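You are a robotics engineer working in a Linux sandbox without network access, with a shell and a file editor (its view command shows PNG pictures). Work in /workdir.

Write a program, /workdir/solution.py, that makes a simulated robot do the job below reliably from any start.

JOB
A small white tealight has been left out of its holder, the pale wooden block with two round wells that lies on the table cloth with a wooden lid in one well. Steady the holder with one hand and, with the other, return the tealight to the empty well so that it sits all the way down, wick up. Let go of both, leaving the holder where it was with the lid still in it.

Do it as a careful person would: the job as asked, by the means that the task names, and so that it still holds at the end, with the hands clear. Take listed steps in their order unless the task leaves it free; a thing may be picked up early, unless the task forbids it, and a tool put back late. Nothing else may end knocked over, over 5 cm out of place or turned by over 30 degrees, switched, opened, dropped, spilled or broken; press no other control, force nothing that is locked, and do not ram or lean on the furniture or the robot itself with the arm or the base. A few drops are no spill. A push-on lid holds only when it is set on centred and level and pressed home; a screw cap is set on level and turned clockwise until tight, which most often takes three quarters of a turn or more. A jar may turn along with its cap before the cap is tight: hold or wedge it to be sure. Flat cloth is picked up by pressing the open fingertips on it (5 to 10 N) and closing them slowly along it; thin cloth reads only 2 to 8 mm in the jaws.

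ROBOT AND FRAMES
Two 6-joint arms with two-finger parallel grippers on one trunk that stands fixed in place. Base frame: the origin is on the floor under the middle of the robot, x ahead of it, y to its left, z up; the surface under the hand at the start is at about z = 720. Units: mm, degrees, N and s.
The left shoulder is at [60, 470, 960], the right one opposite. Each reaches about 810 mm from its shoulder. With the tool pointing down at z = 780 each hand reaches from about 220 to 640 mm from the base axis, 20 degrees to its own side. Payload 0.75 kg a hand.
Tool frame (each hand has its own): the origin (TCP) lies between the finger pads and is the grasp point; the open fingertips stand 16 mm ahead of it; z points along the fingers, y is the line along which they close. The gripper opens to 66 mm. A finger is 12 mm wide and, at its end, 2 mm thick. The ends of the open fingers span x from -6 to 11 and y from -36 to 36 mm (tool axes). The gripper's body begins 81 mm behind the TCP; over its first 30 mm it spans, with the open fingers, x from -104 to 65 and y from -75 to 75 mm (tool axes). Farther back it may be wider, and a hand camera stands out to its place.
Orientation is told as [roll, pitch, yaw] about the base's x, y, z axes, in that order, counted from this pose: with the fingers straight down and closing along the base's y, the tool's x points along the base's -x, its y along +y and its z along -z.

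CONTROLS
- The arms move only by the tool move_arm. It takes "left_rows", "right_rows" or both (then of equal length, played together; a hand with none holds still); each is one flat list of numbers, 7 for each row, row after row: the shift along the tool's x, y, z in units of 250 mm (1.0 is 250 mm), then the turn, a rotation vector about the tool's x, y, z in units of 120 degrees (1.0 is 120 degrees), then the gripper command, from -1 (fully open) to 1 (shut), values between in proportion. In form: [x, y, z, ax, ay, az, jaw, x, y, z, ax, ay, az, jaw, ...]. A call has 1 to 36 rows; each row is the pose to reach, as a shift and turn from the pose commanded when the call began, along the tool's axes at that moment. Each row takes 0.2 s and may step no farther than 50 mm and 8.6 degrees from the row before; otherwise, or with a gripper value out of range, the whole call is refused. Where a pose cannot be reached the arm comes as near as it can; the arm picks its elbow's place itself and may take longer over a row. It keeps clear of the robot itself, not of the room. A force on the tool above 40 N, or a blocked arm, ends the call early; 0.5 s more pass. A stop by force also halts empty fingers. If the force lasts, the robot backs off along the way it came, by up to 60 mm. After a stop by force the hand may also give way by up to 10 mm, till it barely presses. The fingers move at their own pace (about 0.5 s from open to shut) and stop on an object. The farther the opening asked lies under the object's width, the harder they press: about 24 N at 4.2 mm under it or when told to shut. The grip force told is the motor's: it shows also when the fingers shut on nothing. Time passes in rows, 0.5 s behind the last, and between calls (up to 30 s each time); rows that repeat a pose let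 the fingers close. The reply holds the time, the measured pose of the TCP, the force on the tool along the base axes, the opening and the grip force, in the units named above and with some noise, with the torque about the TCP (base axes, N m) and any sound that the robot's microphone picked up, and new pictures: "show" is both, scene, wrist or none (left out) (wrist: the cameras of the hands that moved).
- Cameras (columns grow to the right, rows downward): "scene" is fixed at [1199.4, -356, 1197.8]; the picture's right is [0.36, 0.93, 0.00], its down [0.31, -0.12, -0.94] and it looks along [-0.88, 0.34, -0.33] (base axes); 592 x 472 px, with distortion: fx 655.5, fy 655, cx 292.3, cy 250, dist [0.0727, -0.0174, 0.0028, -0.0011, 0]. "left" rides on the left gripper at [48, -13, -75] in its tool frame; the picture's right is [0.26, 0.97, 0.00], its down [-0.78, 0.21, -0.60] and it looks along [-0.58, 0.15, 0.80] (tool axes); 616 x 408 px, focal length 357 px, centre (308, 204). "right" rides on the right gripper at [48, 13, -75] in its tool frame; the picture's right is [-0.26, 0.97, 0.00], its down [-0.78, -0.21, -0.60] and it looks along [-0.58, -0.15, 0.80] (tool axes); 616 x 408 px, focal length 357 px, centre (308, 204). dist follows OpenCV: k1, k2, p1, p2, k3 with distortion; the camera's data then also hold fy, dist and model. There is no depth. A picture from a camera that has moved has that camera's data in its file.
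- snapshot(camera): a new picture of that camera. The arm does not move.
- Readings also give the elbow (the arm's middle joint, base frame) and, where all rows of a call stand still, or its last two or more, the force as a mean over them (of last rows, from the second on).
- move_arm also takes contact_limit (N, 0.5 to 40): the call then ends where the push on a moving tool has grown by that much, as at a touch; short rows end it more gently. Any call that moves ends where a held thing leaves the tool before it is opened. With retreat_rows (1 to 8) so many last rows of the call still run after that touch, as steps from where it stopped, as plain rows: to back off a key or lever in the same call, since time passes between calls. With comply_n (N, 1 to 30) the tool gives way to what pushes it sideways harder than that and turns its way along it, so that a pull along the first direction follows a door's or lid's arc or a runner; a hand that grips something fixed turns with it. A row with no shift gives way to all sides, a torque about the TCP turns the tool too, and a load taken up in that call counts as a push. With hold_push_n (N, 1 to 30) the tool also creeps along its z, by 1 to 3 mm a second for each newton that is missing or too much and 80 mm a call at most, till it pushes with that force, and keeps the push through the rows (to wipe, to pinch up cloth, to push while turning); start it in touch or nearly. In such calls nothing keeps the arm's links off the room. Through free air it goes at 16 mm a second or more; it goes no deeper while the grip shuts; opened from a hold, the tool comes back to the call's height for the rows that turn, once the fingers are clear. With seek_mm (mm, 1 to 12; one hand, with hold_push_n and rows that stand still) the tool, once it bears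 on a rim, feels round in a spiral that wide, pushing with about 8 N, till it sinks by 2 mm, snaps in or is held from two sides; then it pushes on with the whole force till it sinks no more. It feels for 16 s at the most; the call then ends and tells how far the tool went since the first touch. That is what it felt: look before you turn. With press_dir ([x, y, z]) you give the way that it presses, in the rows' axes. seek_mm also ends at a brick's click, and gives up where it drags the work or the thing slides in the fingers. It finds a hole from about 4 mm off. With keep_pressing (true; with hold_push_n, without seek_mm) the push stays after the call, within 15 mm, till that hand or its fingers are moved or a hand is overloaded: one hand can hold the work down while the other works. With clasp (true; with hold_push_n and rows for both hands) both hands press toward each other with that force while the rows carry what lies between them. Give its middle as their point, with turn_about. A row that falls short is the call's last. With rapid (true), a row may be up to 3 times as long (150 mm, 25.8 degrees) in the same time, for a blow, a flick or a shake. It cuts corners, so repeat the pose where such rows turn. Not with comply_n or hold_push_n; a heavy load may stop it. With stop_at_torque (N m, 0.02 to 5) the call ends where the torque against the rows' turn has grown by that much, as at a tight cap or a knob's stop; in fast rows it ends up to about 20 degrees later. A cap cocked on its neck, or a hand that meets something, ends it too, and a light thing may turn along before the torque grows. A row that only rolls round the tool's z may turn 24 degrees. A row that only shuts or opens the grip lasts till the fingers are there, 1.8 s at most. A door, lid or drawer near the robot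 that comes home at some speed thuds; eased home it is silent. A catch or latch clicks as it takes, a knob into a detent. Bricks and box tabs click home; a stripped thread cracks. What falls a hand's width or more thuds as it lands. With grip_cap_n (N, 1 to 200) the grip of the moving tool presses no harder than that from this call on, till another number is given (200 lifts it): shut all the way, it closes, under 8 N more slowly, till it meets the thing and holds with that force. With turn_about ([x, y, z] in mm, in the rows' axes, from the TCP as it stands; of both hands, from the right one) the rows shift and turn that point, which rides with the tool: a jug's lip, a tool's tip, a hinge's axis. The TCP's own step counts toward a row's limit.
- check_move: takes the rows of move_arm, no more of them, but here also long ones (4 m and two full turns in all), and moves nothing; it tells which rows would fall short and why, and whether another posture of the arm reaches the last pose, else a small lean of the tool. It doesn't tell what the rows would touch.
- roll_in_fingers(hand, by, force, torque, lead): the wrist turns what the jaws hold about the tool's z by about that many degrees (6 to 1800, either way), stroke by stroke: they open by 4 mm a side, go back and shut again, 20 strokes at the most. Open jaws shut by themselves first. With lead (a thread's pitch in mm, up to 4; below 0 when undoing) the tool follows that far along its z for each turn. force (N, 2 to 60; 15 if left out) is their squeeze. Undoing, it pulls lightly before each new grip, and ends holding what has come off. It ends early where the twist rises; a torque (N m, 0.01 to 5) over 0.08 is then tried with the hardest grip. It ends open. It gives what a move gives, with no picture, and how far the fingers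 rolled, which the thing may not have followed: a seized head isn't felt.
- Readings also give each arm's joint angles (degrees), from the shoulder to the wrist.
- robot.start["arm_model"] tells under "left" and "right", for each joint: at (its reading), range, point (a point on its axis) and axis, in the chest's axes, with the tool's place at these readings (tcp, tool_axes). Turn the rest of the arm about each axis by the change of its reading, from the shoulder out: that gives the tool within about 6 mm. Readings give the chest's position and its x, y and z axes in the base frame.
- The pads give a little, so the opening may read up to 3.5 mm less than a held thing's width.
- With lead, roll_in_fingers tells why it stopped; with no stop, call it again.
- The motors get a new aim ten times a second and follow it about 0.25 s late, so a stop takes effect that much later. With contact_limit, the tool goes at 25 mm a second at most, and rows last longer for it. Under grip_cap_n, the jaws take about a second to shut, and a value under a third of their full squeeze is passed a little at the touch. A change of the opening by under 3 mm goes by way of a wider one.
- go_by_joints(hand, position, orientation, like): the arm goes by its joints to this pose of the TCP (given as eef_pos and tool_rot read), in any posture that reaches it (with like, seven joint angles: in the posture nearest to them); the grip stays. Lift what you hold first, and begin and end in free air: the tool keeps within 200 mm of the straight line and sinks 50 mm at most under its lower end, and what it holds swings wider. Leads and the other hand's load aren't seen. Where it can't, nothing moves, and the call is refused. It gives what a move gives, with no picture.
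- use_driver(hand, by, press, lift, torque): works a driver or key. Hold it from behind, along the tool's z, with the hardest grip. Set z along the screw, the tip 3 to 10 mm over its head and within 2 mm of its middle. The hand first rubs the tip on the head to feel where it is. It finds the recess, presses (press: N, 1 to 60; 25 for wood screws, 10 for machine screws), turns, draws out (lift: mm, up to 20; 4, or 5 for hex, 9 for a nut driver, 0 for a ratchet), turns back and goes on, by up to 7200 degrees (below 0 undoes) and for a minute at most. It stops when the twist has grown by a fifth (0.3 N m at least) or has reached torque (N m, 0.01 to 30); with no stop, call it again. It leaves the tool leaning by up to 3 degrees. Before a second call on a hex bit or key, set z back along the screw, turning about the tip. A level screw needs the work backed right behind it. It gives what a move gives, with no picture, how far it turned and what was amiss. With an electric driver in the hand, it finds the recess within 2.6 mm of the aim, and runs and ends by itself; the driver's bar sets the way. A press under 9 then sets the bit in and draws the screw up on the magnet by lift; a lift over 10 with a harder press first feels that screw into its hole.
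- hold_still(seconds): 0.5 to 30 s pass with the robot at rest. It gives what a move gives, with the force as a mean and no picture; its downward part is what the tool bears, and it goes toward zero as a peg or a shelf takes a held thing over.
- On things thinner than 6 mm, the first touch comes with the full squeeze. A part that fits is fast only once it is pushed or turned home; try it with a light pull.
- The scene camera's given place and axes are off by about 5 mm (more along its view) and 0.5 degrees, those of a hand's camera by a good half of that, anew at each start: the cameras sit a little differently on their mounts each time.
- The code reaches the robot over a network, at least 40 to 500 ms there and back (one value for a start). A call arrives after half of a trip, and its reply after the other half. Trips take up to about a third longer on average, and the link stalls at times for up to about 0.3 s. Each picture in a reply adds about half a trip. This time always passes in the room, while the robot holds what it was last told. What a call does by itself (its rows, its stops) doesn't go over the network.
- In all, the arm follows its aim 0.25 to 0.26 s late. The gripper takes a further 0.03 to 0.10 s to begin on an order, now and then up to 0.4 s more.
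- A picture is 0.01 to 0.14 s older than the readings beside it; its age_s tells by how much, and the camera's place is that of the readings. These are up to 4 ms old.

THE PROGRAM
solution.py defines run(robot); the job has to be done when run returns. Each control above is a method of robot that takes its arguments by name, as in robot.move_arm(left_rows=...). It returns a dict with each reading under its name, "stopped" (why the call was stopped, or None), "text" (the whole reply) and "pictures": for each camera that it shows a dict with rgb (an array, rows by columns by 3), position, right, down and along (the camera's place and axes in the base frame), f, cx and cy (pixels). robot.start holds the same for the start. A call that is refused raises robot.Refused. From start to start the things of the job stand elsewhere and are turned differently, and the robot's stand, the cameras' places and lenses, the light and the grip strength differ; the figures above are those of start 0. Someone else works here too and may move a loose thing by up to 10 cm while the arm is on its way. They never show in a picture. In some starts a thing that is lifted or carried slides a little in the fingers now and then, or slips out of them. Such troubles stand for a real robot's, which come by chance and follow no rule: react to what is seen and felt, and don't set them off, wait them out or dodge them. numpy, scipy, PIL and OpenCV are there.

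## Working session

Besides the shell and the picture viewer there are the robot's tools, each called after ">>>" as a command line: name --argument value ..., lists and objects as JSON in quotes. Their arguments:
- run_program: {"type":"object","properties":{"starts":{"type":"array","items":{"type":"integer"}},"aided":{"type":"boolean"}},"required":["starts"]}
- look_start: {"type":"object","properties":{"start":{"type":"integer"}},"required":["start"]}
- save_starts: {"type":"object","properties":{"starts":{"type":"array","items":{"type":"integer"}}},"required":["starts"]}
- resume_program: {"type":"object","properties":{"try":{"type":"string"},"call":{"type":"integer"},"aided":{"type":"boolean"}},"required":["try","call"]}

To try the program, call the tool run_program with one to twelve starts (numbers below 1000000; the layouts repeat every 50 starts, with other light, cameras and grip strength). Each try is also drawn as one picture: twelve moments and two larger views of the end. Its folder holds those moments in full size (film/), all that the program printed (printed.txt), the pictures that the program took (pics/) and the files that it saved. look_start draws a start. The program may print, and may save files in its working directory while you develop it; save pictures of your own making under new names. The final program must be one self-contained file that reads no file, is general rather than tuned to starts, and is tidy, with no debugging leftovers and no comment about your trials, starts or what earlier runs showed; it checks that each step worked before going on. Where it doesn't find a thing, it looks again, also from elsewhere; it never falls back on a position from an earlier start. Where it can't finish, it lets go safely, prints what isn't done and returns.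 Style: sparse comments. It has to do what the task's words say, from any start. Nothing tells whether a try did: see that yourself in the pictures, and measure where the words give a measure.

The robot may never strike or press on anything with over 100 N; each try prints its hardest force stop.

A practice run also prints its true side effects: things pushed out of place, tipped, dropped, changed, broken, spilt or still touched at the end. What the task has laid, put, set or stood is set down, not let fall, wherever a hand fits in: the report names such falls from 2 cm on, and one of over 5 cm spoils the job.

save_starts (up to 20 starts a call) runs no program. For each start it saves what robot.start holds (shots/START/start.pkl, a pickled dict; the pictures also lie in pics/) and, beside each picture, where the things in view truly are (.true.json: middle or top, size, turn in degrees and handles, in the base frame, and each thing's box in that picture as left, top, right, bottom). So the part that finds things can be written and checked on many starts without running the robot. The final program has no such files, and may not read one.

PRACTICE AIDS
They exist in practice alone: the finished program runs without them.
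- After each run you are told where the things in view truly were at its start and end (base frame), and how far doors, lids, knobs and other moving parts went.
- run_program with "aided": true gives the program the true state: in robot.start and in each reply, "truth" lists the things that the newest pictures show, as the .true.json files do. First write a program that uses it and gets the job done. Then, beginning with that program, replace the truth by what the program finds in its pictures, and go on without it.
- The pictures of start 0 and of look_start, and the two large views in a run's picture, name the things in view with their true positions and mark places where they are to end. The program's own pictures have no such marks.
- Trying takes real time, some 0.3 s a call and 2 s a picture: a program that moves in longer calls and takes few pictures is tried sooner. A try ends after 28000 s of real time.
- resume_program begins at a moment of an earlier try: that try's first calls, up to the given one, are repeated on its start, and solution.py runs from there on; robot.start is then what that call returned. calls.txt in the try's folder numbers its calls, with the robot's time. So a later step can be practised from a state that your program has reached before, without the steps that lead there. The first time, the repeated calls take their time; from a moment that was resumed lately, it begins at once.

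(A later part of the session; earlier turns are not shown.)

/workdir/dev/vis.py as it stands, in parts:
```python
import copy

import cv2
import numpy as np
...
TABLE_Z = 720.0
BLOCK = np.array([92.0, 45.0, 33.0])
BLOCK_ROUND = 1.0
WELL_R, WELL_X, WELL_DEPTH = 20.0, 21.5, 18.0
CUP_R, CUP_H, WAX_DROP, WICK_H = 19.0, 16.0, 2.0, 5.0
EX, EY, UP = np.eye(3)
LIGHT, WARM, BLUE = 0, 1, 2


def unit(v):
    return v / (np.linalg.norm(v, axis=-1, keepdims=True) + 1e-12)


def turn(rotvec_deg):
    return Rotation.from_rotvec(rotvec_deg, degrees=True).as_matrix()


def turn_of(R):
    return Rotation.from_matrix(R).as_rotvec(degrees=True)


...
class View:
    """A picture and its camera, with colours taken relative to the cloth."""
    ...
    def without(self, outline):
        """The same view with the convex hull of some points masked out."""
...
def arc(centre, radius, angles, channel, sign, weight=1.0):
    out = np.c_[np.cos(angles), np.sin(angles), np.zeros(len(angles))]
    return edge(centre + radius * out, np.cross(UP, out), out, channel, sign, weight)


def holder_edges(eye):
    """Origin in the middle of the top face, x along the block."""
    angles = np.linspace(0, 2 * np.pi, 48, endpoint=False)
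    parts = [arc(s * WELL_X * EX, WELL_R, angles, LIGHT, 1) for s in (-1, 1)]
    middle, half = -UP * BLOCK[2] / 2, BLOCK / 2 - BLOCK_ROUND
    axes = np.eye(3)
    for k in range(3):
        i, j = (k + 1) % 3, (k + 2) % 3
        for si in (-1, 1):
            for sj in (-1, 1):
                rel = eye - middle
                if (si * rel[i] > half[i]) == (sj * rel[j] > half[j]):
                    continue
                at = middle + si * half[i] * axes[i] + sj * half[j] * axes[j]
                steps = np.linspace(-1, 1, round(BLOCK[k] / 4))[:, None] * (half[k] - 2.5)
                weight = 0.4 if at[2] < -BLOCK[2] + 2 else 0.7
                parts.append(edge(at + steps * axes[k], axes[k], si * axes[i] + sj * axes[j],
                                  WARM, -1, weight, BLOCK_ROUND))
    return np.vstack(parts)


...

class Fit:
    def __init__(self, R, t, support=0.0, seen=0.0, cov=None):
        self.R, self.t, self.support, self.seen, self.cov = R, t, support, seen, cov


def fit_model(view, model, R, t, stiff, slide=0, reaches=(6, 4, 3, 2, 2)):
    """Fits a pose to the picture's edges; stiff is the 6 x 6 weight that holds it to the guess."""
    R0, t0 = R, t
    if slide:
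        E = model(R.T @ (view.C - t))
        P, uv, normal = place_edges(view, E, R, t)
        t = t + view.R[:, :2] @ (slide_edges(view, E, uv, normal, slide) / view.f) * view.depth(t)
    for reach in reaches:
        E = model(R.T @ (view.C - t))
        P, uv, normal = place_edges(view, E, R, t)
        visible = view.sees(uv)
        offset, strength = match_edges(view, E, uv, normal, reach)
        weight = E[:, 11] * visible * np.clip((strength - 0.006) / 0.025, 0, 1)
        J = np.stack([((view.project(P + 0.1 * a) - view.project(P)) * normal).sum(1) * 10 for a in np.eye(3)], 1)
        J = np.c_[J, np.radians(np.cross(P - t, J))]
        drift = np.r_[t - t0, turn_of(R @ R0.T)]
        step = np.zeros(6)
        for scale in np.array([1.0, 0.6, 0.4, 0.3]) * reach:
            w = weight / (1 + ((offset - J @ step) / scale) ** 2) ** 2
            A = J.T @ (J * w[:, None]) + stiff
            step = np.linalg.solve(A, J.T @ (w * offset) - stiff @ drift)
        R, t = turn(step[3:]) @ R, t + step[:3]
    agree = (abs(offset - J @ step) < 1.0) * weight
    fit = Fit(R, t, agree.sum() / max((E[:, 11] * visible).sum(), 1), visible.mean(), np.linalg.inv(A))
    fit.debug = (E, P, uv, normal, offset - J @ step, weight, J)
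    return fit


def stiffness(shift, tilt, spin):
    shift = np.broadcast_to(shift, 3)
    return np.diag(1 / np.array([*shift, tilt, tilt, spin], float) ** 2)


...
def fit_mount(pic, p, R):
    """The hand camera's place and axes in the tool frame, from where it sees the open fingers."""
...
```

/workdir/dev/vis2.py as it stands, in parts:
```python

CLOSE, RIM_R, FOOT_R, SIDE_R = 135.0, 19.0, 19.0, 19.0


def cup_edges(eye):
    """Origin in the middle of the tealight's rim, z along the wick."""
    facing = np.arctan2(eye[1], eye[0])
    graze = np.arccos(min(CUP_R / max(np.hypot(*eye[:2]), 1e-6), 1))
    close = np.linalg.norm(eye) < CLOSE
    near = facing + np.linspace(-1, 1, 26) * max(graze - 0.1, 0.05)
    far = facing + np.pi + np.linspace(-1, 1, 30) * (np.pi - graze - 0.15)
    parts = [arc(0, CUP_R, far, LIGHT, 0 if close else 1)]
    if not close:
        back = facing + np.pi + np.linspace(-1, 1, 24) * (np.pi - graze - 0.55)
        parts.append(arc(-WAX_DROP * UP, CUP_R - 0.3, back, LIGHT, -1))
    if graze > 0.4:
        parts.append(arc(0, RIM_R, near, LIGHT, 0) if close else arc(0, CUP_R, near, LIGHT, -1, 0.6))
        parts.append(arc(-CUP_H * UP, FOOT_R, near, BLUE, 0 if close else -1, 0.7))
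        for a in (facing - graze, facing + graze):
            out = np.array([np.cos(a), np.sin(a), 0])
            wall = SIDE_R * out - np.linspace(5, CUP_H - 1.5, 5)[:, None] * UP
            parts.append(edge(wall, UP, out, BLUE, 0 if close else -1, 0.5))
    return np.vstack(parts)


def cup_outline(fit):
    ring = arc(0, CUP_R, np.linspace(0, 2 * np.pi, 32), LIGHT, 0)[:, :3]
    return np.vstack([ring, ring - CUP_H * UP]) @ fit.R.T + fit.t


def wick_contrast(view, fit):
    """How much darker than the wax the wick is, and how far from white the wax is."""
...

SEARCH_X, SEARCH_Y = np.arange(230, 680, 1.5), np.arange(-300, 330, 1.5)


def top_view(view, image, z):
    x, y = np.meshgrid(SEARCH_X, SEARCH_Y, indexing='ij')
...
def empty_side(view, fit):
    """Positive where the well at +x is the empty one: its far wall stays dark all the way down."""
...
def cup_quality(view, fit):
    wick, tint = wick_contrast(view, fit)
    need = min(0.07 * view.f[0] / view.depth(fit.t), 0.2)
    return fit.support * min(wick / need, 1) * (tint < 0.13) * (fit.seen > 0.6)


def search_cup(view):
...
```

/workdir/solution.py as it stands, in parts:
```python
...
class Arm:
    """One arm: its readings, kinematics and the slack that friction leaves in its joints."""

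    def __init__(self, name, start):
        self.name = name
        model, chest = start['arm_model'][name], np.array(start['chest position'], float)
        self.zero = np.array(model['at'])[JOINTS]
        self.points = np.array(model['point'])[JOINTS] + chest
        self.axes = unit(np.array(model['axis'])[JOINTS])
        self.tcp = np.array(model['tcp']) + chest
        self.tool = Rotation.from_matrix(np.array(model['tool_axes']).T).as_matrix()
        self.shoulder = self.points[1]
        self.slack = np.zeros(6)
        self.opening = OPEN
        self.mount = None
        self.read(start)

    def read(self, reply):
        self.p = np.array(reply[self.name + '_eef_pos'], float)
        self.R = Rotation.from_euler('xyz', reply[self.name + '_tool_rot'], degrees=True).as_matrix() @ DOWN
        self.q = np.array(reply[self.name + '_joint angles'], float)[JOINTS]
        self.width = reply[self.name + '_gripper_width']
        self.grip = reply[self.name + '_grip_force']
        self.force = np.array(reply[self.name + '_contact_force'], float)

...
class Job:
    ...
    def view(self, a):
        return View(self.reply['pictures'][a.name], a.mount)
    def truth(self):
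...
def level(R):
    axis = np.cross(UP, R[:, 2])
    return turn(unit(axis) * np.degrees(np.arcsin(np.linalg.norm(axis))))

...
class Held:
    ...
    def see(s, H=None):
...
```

```bash
cd /workdir; python3 - <<'E'
v=open('dev/vis.py').read(); w=open('dev/vis2.py').read()
v=v.replace("BLOCK = np.array([92.0, 45.0, 33.0])","BLOCK = np.array([92.0, 45.0, 33.8])").replace("20.0, 21.5, 18.0","20.0, 22.0, 18.0")
v=v.replace("""    fit = Fit(R, t, agree.sum() / max((E[:, 11] * visible).sum(), 1), visible.mean(), np.linalg.inv(A))
    fit.debug = (E, P, uv, normal, offset - J @ step, weight, J)
    return fit
""","""    return Fit(R, t, agree.sum() / max((E[:, 11] * visible).sum(), 1), visible.mean())
""")
v=v.replace("""class Fit:
    def __init__(self, R, t, support=0.0, seen=0.0, cov=None):
        self.R, self.t, self.support, self.seen, self.cov = R, t, support, seen, cov


""","")
v=v.replace("import copy\n","import copy\nfrom collections import namedtuple\n")
v=v.replace("LIGHT, WARM, BLUE = 0, 1, 2\n","""LIGHT, WARM, BLUE = 0, 1, 2
SEARCH_X, SEARCH_Y = np.arange(200, 720, 1.5), np.arange(-300, 330, 1.5)

# A pose, the share of the visible edges that agree with it, and the share of the edges that are visible.
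Fit = namedtuple('Fit', 'R t support seen', defaults=(0.0, 0.0))
""")
v=v.replace("""    parts = [arc(s * WELL_X * EX, WELL_R, angles, LIGHT, 1) for s in (-1, 1)]
""","""    parts = [arc(s * WELL_X * EX, WELL_R, angles, LIGHT, 1) for s in (-1, 1) if unit(eye)[2] > 0.15]
""")
w=w.replace("\nCLOSE, RIM_R, FOOT_R, SIDE_R = 135.0, 19.0, 19.0, 19.0\n","").replace("< CLOSE","< 135").replace("RIM_R","CUP_R - 0.3").replace("FOOT_R","CUP_R").replace("SIDE_R","CUP_R")
w=w.replace("SEARCH_X, SEARCH_Y = np.arange(230, 680, 1.5), np.arange(-300, 330, 1.5)\n\n\n","")
w+='''

def holder_outline(fit):
    corners = np.mgrid[-1:2:2, -1:2:2, -2:1:2].reshape(3, -1).T * BLOCK / 2
    return corners @ fit.R.T + fit.t


def holder_distance(fit, points):
    """Distance of points from the block; below zero inside it."""
    beyond = abs((points - fit.t) @ fit.R + BLOCK[2] / 2 * UP) - BLOCK / 2
    return np.linalg.norm(np.maximum(beyond, 0), axis=-1) + np.minimum(beyond.max(-1), 0)


def well_of(holder):
    return holder.t + WELL_X * holder.R[:, 0]


def sunk_cup_edges(eye):
    far = np.arctan2(eye[1], eye[0]) + np.pi + np.linspace(-2, 2, 40)
    return arc(0, CUP_R, far, BLUE, -1)


def is_seated(view, holder):
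    """Whether a tealight stands wick up on the floor of the well."""
    up = holder.R[:, 2]
    seat = well_of(holder) - (WELL_DEPTH - CUP_H) * up
    fit = fit_model(view, sunk_cup_edges, holder.R, seat, stiffness((1, 1, 6), 2, 20), reaches=(10, 7, 5, 3, 2, 2))
    return bool(cup_quality(view, fit) > 0.5 and (fit.t - seat) @ up < 2.5)
'''
open('dev/see.py','w').write(v+"\n"+w.lstrip('\n').join(['\n','']))
E
cat > dev/act.py <<'E'


DOWN = np.diag([-1.0, 1.0, -1.0])
JOINTS = [0, 1, 3, 4, 5, 6]
PLAY = np.array([0.13, 1.0, 0.35, 0.12, 0.22, 0.08])  # half of each joint's friction dead band, degrees
OPEN, SQUEEZE = 66.0, 15.0
HAND_LENGTH, WRIST_REACH = 200.0, 592.0
TIP = np.array([8.4, 0, 16.25])  # the fingertips' lower corner in the tool frame
HOLDER_GRIP, HOLDER_TILT = np.array([-27.0, 0, -20]), 54.0
CUP_GRIP = np.array([-3.0, 0, -8.5])
LEAST_TILT = 31.0  # any steeper, and the two hands meet over the holder
ENTRY_PITCH = 7.0


def lean(tilt):
    """Tool axes with the fingers tilted from straight down toward +x, closing level."""
    return turn(-tilt * EY) @ DOWN


def angle_between(a, b):
    return np.degrees(np.arccos(np.clip(a @ b, -1, 1)))


def hand_outline(opening):
    k = np.arange(0, 61, 4.0)[:, None]
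    fingers = [[x, s * (opening / 2 + y), TIP[2]] + k * [dx, s * dy, -1]
               for s in (-1, 1) for x, dx in ((-1, -0.36), (TIP[0], 0.21)) for y, dy in ((0, 0.1), (1.6, 0.4))]
    body = np.linspace([65, -75, -81], [65, 75, -81], 11)
    camera = np.linspace([62, -34, -64], [62, 34, -64], 5)
    return np.vstack(fingers + [body, camera])


class Arm:
    """One arm: its readings, kinematics and the slack that friction leaves in its joints."""

    def __init__(self, name, start):
        self.name = name
        model, chest = start['arm_model'][name], np.array(start['chest position'], float)
        self.zero = np.array(model['at'])[JOINTS]
        self.points = np.array(model['point'])[JOINTS] + chest
        self.axes = unit(np.array(model['axis'])[JOINTS])
        self.tcp = np.array(model['tcp']) + chest
        self.tool = Rotation.from_matrix(np.array(model['tool_axes']).T).as_matrix()
        self.shoulder = self.points[1]
        self.slack = np.zeros(6)
        self.opening = OPEN
        self.mount = None
        self.read(start)
        self.home = self.p, self.R

    def read(self, reply):
        self.p = np.array(reply[self.name + '_eef_pos'], float)
        self.R = Rotation.from_euler('xyz', reply[self.name + '_tool_rot'], degrees=True).as_matrix() @ DOWN
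        self.q = np.array(reply[self.name + '_joint angles'], float)[JOINTS]
        self.width = reply[self.name + '_gripper_width']

    def jacobian(self, q):
        R, t, axes, points = np.eye(3), np.zeros(3), [], []
        for axis, point, angle in zip(self.axes, self.points, q - self.zero):
            axes.append(R @ axis)
            points.append(R @ point + t)
            step = turn(axis * angle)
            t, R = t + R @ (point - step @ point), R @ step
        return np.vstack([np.radians(np.cross(axes, R @ self.tcp + t - np.array(points))).T, np.transpose(axes)])

    def outward(self, point):
        return unit((point - self.shoulder) * [1, 1, 0])

    def aim(self, point, axis, axis_in_tool, swing=0.0):
        """Tool axes that lay an axis of the tool along a given one, the fingers pointing away from the shoulder."""
        way = turn(swing * UP) @ self.outward(point)
        along, up = axis @ way, axis[2]
        tilt = np.arccos(np.clip(-axis_in_tool[2] / np.hypot(along, up), -1, 1)) - np.arctan2(along, up)
        fingers = np.sin(tilt) * way - np.cos(tilt) * UP
        return Rotation.align_vectors([axis, fingers], [axis_in_tool, UP])[0].as_matrix()

    def reaches(self, p, R):
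        return np.linalg.norm(p - HAND_LENGTH * R[:, 2] - self.shoulder) < WRIST_REACH

    def lookout(self, point, back, up):
        """A pose behind and above a point from which the hand's camera sees it."""
        p = point - back * self.outward(point) + up * UP
        poses = [(p, self.aim(point, UP, lean(tilt)[2])) for tilt in np.arange(LEAST_TILT, 56, 3)]
        return next((pose for pose in poses if self.reaches(*pose)), poses[-1])

    def rows_to(self, goal, goal_axes, step):
        """Rows along a straight line; each joint's aim leads it by its dead band."""
        shift, spin = goal - self.p, turn_of(goal_axes @ self.R.T)
        count = int(max(np.linalg.norm(shift) / step, np.linalg.norm(spin) / 5.5)) + 1
        q, J = self.q, self.jacobian(self.q)

        def commanded(share):
            lead = J @ self.slack
            return self.p + share * shift + lead[:3], turn(lead[3:]) @ turn(share * spin) @ self.R

        p0, R0 = commanded(0)
        poses = []
        for k in range(count):
            dq = np.linalg.solve(J.T @ J + 1e-3 * np.eye(6), J.T @ np.r_[shift, spin] / count)
            self.slack = np.where(abs(dq) > 0.015, np.sign(dq) * PLAY, self.slack)
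            if k == 0:
                poses.append(commanded(0))
            q = q + np.clip(dq, -25, 25)
            J = self.jacobian(q)
            poses.append(commanded((k + 1) / count))
        rows = [np.zeros(6)]
        for p, R in poses:
            row = np.r_[R0.T @ (p - p0), turn_of(R0.T @ R)]
            gap = row - rows[-1]
            parts = int(max(np.linalg.norm(gap[:3]) / 48, np.linalg.norm(gap[3:]) / 8.2)) + 1
            rows += list(np.linspace(rows[-1], row, parts + 1)[1:])
        return rows[1:]

    def encode(self, rows):
        jaw = np.clip(1 - 2 * self.opening / OPEN, -1, 1)
        return [float(v) for row in rows for v in (*(row[:3] / 250), *(row[3:] / 120), jaw)]


class Setback(Exception):
    """A step did not work out; the job goes on from what is then seen."""


class Job:
    def __init__(self, robot):
        self.robot, self.pictures = robot, dict(robot.start['pictures'])
        self.arms = [Arm(name, robot.start) for name in ('left', 'right')]
        self.picker, self.steadier = self.arms
        self.axis = None  # from the lid's well toward the empty one
        self.holder = self.cup = None  # where each was last seen
        self.holder_by = {}  # each hand sees the holder a little elsewhere
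        self.steadying = False
        self.carrier = self.in_hand = None
        self.failed_swings = []

    # Moving and looking

    def send(self, arm, rows, look=False, **options):
        if look:
            options['show'] = 'wrist'
        reply = self.robot.move_arm(**{arm.name + '_rows': arm.encode(rows)}, **options)
        for each in self.arms:
            each.read(reply)
        self.pictures.update(reply['pictures'])
        if reply['stopped']:
            arm.slack[:] = 0
            raise Setback(f'the {arm.name} hand was stopped: {reply["stopped"]}')

    def go(self, arm, p, R, step=25.0, look=False):
        while True:
            rows = arm.rows_to(p, R, step)
            if len(rows) < 36:
                return self.send(arm, rows + rows[-1:], look)
            self.send(arm, rows[:36])
            step *= 1.5

    def set_jaws(self, arm, opening, look=False):
        arm.opening = opening
        self.send(arm, [np.zeros(6)] * 3, look, grip_cap_n=SQUEEZE)

    def view(self, arm):
        return View(self.pictures[arm.name], arm.mount)

    def fresh_view(self, camera, mount=None):
        self.pictures.update(self.robot.snapshot(camera=camera)['pictures'])
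        return View(self.pictures[camera], mount)

    def calibrate(self):
        for arm in self.arms:
            for _ in range(3):
                shift, rotation, support = fit_mount(self.pictures[arm.name], arm.p, arm.R)
                if support > 0.8:
                    arm.mount = shift, rotation
                    break
                self.go(arm, arm.p - 40 * UP, arm.R, look=True)

    def views_around(self):
        """The scene as it is, then with the hands out of the way, then from either hand at several places."""
        yield self.fresh_view('scene')
        self.let_go_of_holder()
        for arm in self.arms:
            self.go(arm, *arm.home, look=True)
        yield self.fresh_view('scene')
        for arm in self.arms:
            yield self.view(arm)
        for arm in self.arms:
            side = np.sign(arm.shoulder[1])
            for x, y in ((330, 130), (500, 130), (470, -20), (320, -40)):
                self.go(arm, *arm.lookout(np.array([x, side * y, TABLE_Z]), 90, 150), look=True)
                yield self.view(arm)
            self.go(arm, *arm.home)

    def find(self, search, name):
        for view in self.views_around():
            fit = search(view)
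            if fit:
                return fit
        raise Setback(f'the {name} is nowhere to be seen')

    def close_in(self, arm, fit, grip_pose, follow, offsets, tolerance, name):
        """Brings the open hand to its grip in steps, with a look after each."""
        for offset in offsets + [(0, 0, 0)] * 3:
            p, R, frame = grip_pose(fit)
            self.go(arm, p + frame @ offset, R, step=10, look=True)
            before, fit = fit, follow(self.view(arm), fit)
            if fit is None or np.linalg.norm(fit.t - before.t) > 7:
                raise Setback(f'the {name} is no longer where it was')
            p, R, frame = grip_pose(fit)
            if not any(offset) and (abs((arm.p - p) @ frame) < tolerance).all():
                return fit
        raise Setback(f'the hand does not get round the {name}')

    # The holder

    def search_holder(self, view):
        """The holder with its x toward the empty well."""
        fit = search_holder(view)
        if fit is None:
            return None
        side = empty_side(view, fit) if self.axis is None else self.axis @ fit.R[:, 0]
        if abs(side) < 0.05:
            return None
        return fit if side > 0 else fit._replace(R=fit.R @ turn(180 * UP))

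    def locate_holder(self):
        self.holder = self.find(self.search_holder, 'holder')
        if self.axis is None:
            self.axis = self.holder.R[:, 0]
            self.steadier, self.picker = sorted(self.arms, key=lambda arm: arm.shoulder @ self.axis)

    def steady_holder(self):
        arm = self.steadier

        def grip_pose(fit):
            R = fit.R @ lean(HOLDER_TILT)
            return fit.t + fit.R @ HOLDER_GRIP - R @ TIP, R, fit.R

        def follow(view, fit):
            fit = fit_model(view, holder_edges, fit.R, fit.t, stiffness(5, 1, 1), slide=20)
            return fit if fit.support > 0.5 else None

        arm.opening = OPEN
        guess, self.holder = self.holder, None
        p, R, frame = grip_pose(guess)
        self.go(arm, p + frame @ [-45, 0, 75], R, look=True)
        fit = self.search_holder(self.view(arm))
        if fit is None or np.linalg.norm(fit.t - guess.t) > 45:
            raise Setback('the holder is not where it was seen')
        fit = self.close_in(arm, fit, grip_pose, follow, [(-25, 0, 38), (-10, 0, 14)], (5, 3, 4), 'holder')
        self.set_jaws(arm, 0)
        if abs(arm.width - BLOCK[1]) > 4:
            raise Setback('the fingers missed the holder')
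        self.holder, self.axis, self.steadying = fit, fit.R[:, 0], True

    def let_go_of_holder(self):
        arm = self.steadier
        if self.steadying:
            self.steadying = False
            self.set_jaws(arm, OPEN)
            self.go(arm, arm.p - 25 * self.axis + 45 * UP, arm.R, step=10)
            self.go(arm, arm.p - 70 * self.axis + 70 * UP, arm.R)

    def inspect_holder(self):
        """Looks into the well from close by."""
        arm = self.picker
        arm.opening = OPEN
        fit = self.holder_by.pop(arm, None)
        if fit is None or np.linalg.norm(fit.t - self.holder.t) > 40:
            self.go(arm, *arm.lookout(well_of(self.holder), 45, 80), look=True)
            fit = self.search_holder(self.view(arm))
        if fit:
            self.go(arm, *arm.lookout(well_of(fit), 18, 42), look=True)
            view = self.view(arm)
            fit = fit_model(view, holder_edges, fit.R, fit.t, stiffness(5, 2, 2), slide=30)
            if fit.support > 0.55:
                self.holder_by[arm] = fit
                return view, fit
        raise Setback('the well cannot be made out')

    # The tealight

    def cup_grip(self, arm, cup, tilt, swing):
        R = arm.aim(cup.t, cup.R[:, 2], lean(tilt)[2], swing)
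        frame = R @ lean(tilt).T
        return cup.t + frame @ CUP_GRIP - R @ TIP, R, frame

    def plan_grip(self, arm, cup):
        """Tilt, swing and opening that are in reach and keep the hand clear of the holder."""
        holder = self.holder_by.get(arm, self.holder)
        plans = []
        for swing in range(-75, 76, 15):
            for tilt in np.arange(LEAST_TILT, 48, 2):
                p, R, frame = self.cup_grip(arm, cup, tilt, swing)
                at_well = self.cup_grip(arm, Fit(holder.R, well_of(holder) + CUP_H * UP), tilt, 0)
                if not (arm.reaches(p, R) and (arm is not self.picker or arm.reaches(*at_well[:2]))):
                    continue
                for opening in (58, 48):
                    room = holder_distance(holder, hand_outline(opening) @ R.T + p).min()
                    cost = abs(swing) / 30 + tilt / 15 - opening / 20 + max(8 - room, 0) / 2
                    plans.append((cost + 1.5 * self.failed_swings.count(swing), tilt, swing, opening))
        return min(plans)[1:] if plans else None

    def sight_cup(self, arm):
        """Hovers by the tealight till two looks in a row show it at the same place."""
        cup, self.cup = self.cup, None
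        for _ in range(5):
            if self.steadying and (cup.t - self.holder.t) @ self.axis < WELL_X - 8:
                self.let_go_of_holder()
            self.go(arm, *arm.lookout(cup.t, 40, 75), look=True)
            seen = search_cup(self.view(arm))
            if seen is None:
                break
            if np.linalg.norm(seen.t - cup.t) < 30:
                self.cup = seen
                return seen
            cup = seen
        raise Setback('the tealight is not where it was seen')

    def pick_up(self, arm, cup, tilt, swing, opening):
        def follow(view, fit):
            fit = fit_model(view, cup_edges, fit.R, fit.t, stiffness(5, 1, 20), slide=20)
            return fit if cup_quality(view, fit) > 0.5 else None

        self.cup, arm.opening = None, opening
        self.failed_swings.append(swing)
        cup = self.close_in(arm, cup, lambda fit: self.cup_grip(arm, fit, tilt, swing), follow,
                            [(-20, 0, 45), (-8, 0, 22), (-2, 0, 7)], (2.5, 4, 2), 'tealight')
        self.set_jaws(arm, 0, look=True)
        if abs(arm.width - 2 * CUP_R + 1) > 3:
            raise Setback('the fingers missed the tealight')
        self.failed_swings.clear()
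        self.carrier, self.in_hand = arm, Fit(arm.R.T @ cup.R, (cup.t - arm.p) @ arm.R)
        self.see_in_hand()
        height = arm.p[2] + BLOCK[2] + 12
        for _ in range(3):
            self.go(arm, np.r_[arm.p[:2], height], arm.R, step=10, look=True)
            self.see_in_hand()
            if arm.p[2] > height - 5:
                return
        raise Setback('the tealight does not lift')

    def see_in_hand(self):
        """Measures anew how the tealight sits in the fingers."""
        arm = self.carrier
        if arm.width < 2 * CUP_R - 8:
            raise Setback('the tealight has slipped out')
        view, R, t = self.view(arm), arm.R @ self.in_hand.R, arm.p + arm.R @ self.in_hand.t
        cup = fit_model(view, cup_edges, R, t, stiffness(3, 3, 20), slide=8)
        if cup.support < 0.8:
            others = [fit_model(view, cup_edges, turn(pitch * arm.R[:, 1]) @ R, t, stiffness(6, 6, 20), slide=36)
                      for pitch in (0, -12, 12)]
            best = max(others, key=lambda fit: fit.support)
            cup = best if best.support > cup.support + 0.1 else cup
        if cup.support < 0.5:
            raise Setback('the tealight cannot be made out in the fingers')
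        self.in_hand = Fit(arm.R.T @ cup.R, (cup.t - arm.p) @ arm.R)
        return view, cup

    def carry_pose(self, foot, axis):
        """The hand's pose that puts the tealight's foot at a point and its wick along an axis."""
        axis_in_tool = self.in_hand.R[:, 2]
        R = self.carrier.aim(foot, axis, axis_in_tool)
        return foot - R @ (self.in_hand.t - CUP_H * axis_in_tool), R

    def set_down(self):
        """Stands the tealight on the cloth beside the holder."""
        arm = self.carrier
        holder = self.holder_by.get(arm, self.holder)
        spot = holder.t + holder.R @ [35, 90 * np.sign(-holder.R[0, 1]), -BLOCK[2]]
        self.go(arm, np.r_[arm.p[:2], max(arm.p[2], holder.t[2] + 40)], arm.R, step=10)
        for height, step in ((BLOCK[2] + 15, 20), (8, 10), (-1, 3)):
            self.go(arm, *self.carry_pose(spot + height * UP, holder.R[:, 2]), step=step)
        self.carrier = None
        self.set_jaws(arm, 56)
        self.cup = Fit(np.eye(3), spot + CUP_H * UP)
        self.go(arm, arm.p + 70 * UP, arm.R, step=15)

    def fetch_cup(self):
        if self.cup is None:
            self.cup = self.find(search_cup, 'tealight')
        cup = self.sight_cup(self.picker)
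        plan = self.plan_grip(self.picker, cup)
        if plan is None:
            raise Setback('the tealight is out of reach')
        self.pick_up(self.picker, cup, *plan)

    def bring_over_well(self, height, pitch=0.0, ahead=0.0, step=2.0):
        """Moves the tealight's foot to a height over the well; returns where it then is, and its tilt."""
        arm = self.picker

        def well_frame(holder):
            side = unit(np.cross(holder.R[:, 2], arm.outward(holder.t)))
            return np.c_[np.cross(side, holder.R[:, 2]), side, holder.R[:, 2]]

        holder = self.holder_by[arm]
        frame = well_frame(holder)
        pose = self.carry_pose(well_of(holder) + frame @ [ahead, 0, height], frame @ turn(-pitch * EY)[:, 2])
        self.go(arm, *pose, step=step, look=True)
        view, cup = self.see_in_hand()
        holder = fit_model(view.without(cup_outline(cup)), holder_edges, holder.R, holder.t, stiffness(3, 0.5, 0.5),
                           slide=14)
        if holder.support < 0.55:
            raise Setback('the well cannot be made out past the tealight')
        self.holder_by[arm] = holder
        foot = (cup.t - CUP_H * cup.R[:, 2] - well_of(holder)) @ well_frame(holder)
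        return foot, angle_between(cup.R[:, 2], holder.R[:, 2])

    def insert(self):
        """Enters the well with the near edge first, rights the tealight inside it and lets it settle."""
        arm = self.picker
        self.bring_over_well(13, ENTRY_PITCH, step=15)
        for _ in range(6):
            for _ in range(4):
                foot, _ = self.bring_over_well(5, ENTRY_PITCH, 0.7)
                if np.hypot(foot[0] - 0.7, foot[1]) < 1.3:
                    break
            foot, _ = self.bring_over_well(-5, ENTRY_PITCH, 0.4)
            if foot[2] < -2:
                for _ in range(3):
                    foot, tilt = self.bring_over_well(-6.5)
                    if foot[2] < -4 and tilt < 4:
                        self.carrier = None
                        self.set_jaws(arm, 50)
                        self.go(arm, arm.p + 25 * UP, arm.R, step=8)
                        return
            self.bring_over_well(8, ENTRY_PITCH, step=4)
        raise Setback('the tealight does not go into the well')

    # The whole job

    def attempt(self):
        """One go from the present state; true once the tealight is seen seated."""
        if self.holder is None:
            self.locate_holder()
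        if not self.steadying:
            self.steady_holder()
        if is_seated(*self.inspect_holder()):
            return True
        self.fetch_cup()
        if not self.steadying:
            holder = self.holder_by[self.picker]
            for along in (WELL_X, 110):
                self.go(self.picker, *self.carry_pose(holder.t + holder.R @ [along, 0, 15], holder.R[:, 2]), step=15)
            self.steady_holder()
        self.insert()
        if is_seated(*self.inspect_holder()):
            return True
        raise Setback('the tealight is not all the way down')

    def free_hands(self):
        """Sets down what is still carried and lifts the idle hands clear."""
        if self.carrier and self.carrier.width > 2 * CUP_R - 8:
            self.set_down()
        self.carrier = None
        for arm in self.arms:
            if arm.p[2] < TABLE_Z + 85 and not (arm is self.steadier and self.steadying):
                self.set_jaws(arm, max(arm.opening, 56))
                self.go(arm, np.r_[arm.p[:2], TABLE_Z + 100], arm.R, step=12)

    def work(self):
        """Returns what is not done, or None."""
        problem = None
        for _ in range(12):
            try:
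                self.free_hands()
                if self.attempt():
                    self.let_go_of_holder()
                    if is_seated(*self.inspect_holder()):
                        return None
            except Setback as setback:
                problem = str(setback)
                print('Looking again:', problem)
        return problem

    def withdraw(self):
        for step in (self.free_hands, self.let_go_of_holder):
            try:
                step()
            except Setback as setback:
                print('While letting go:', setback)
        for arm in self.arms:
            self.go(arm, *arm.home)


def run(robot):
    job = Job(robot)
    job.calibrate()
    problem = job.work()
    job.withdraw()
    print(f'Not done: the tealight is not seated ({problem}).' if problem else 'The tealight sits in its well.')
E
cat > dev/wrap.py <<'E'


# ---- dev wrapper
import pickle as _pk, traceback as _tb, time as _time
np.set_printoptions(precision=1, suppress=True, linewidth=200)
_LOG = []
class _Rec:
    def __init__(s, robot):
        s.r = robot; s.start = robot.start; s.Refused = robot.Refused; s.n = 0
    def __getattr__(s, name):
        def call(**kw):
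            r = getattr(s.r, name)(**kw); s.n += 1
            slim = dict(r); slim['pictures'] = {k: {a: b for a, b in p.items() if a != 'rgb'} for k, p in r['pictures'].items()}
            _LOG.append((name, kw, slim))
            if r.get('stopped'): print('   STOP', s.n, r['stopped'])
            t = r.get('truth')
            if t:
                o = [(x['name'][:3], x['centre'], x['tilt']) for x in t if x['name'] in ('tealight', 'wooden holder block')]
                if o != getattr(s, 'o', None): print('      truth', s.n, o)
                s.o = o
            return r
        return call
def _spy(cls, name, fmt):
    f = getattr(cls, name)
    def g(self, *a, **k):
        r = f(self, *a, **k); print(f'[{self.robot.n}] {name}', fmt(self, r, *a, **k)); return r
    setattr(cls, name, g)
def _f(x): return None if x is None else f'{x.t} ax {x.R[:2, 2] * 57.3} {x.support:.2f}/{x.seen:.2f}'
_spy(Job, 'go', lambda s, r, arm, p, R, **k: f'{arm.name} {p} miss {arm.p - p} {turn_of(arm.R @ R.T)} q5 {arm.q[4]:.0f}')
_spy(Job, 'set_jaws', lambda s, r, arm, w, **k: f'{arm.name} {w} -> {arm.width}')
_spy(Job, 'see_in_hand', lambda s, r: f'{_f(s.in_hand)} sup {r[1].support:.2f} w {s.carrier.width}')
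_spy(Job, 'bring_over_well', lambda s, r, *a, **k: f'{a} FOOT {r[0]} tilt {r[1]:.1f} H {_f(s.holder_by[s.picker])}')
_spy(Job, 'inspect_holder', lambda s, r: _f(r[1]))
_spy(Job, 'search_holder', lambda s, r, v: _f(r))
_spy(Job, 'sight_cup', lambda s, r, *a: _f(r))
_spy(Job, 'close_in', lambda s, r, *a: _f(r))
_spy(Job, 'find', lambda s, r, *a: f'{a[1]} {_f(r)}')
_spy(Job, 'plan_grip', lambda s, r, *a: r)
_seated = is_seated
def is_seated(view, holder):
    up = holder.R[:, 2]; seat = well_of(holder) - (WELL_DEPTH - CUP_H) * up
    fit = fit_model(view, sunk_cup_edges, holder.R, seat, stiffness((1, 1, 6), 2, 20), reaches=(10, 7, 5, 3, 2, 2))
    r = _seated(view, holder); print('   seated', r, (fit.t - seat) @ holder.R, f'{fit.support:.2f}', np.array(wick_contrast(view, fit)) * 100); return r
_run = run
def run(robot):
    rec = _Rec(robot)
    try: _run(rec)
    except Exception: _tb.print_exc(); print(_tb.format_exc())
    finally:
        st = dict(robot.start); st['pictures'] = {k: {a: b for a, b in p.items() if a != 'rgb'} for k, p in st['pictures'].items()}
        _pk.dump((st, _LOG), open('log.pkl', 'wb'))
E
cat dev/see.py dev/act.py dev/wrap.py > solution.py; python3 -c "import solution"; sed -n 235,275p solution.py
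```

```text
    view = View(pic)
    view.hidden[:] = 0
    view.channels[LIGHT] = np.log(view.light + 0.08) / 2
    fits = []
    for nearer in (0, -5, 5):
        t = p + nearer * view.R[:, 2]
        fits.append(fit_model(view, finger_edges, R, t, stiffness(4, 0.4, 0.4), slide=36, reaches=(8, 6, 4, 3, 2, 2)))
    fit = max(fits, key=lambda f: f.support)
    back = R @ fit.R.T
    return view.R.T @ (p + back @ (view.C - fit.t) - view.C), view.R.T @ back @ view.R, fit.support


def cup_edges(eye):
    """Origin in the middle of the tealight's rim, z along the wick."""
    facing = np.arctan2(eye[1], eye[0])
    graze = np.arccos(min(CUP_R / max(np.hypot(*eye[:2]), 1e-6), 1))
    close = np.linalg.norm(eye) < 135
    near = facing + np.linspace(-1, 1, 26) * max(graze - 0.1, 0.05)
    far = facing + np.pi + np.linspace(-1, 1, 30) * (np.pi - graze - 0.15)
    parts = [arc(0, CUP_R, far, LIGHT, 0 if close else 1)]
    if not close:
        back = facing + np.pi + np.linspace(-1, 1, 24) * (np.pi - graze - 0.55)
        parts.append(arc(-WAX_DROP * UP, CUP_R - 0.3, back, LIGHT, -1))
    if graze > 0.4:
        parts.append(arc(0, CUP_R - 0.3, near, LIGHT, 0) if close else arc(0, CUP_R, near, LIGHT, -1, 0.6))
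        parts.append(arc(-CUP_H * UP, CUP_R, near, BLUE, 0 if close else -1, 0.7))
        for a in (facing - graze, facing + graze):
            out = np.array([np.cos(a), np.sin(a), 0])
            wall = CUP_R * out - np.linspace(5, CUP_H - 1.5, 5)[:, None] * UP
            parts.append(edge(wall, UP, out, BLUE, 0 if close else -1, 0.5))
    return np.vstack(parts)


def cup_outline(fit):
    ring = arc(0, CUP_R, np.linspace(0, 2 * np.pi, 32), LIGHT, 0)[:, :3]
    return np.vstack([ring, ring - CUP_H * UP]) @ fit.R.T + fit.t


def wick_contrast(view, fit):
    """How much darker than the wax the wick is, and how far from white the wax is."""
    g = np.mgrid[-14:14.1:1, -14:14.1:1].reshape(2, -1).T
```

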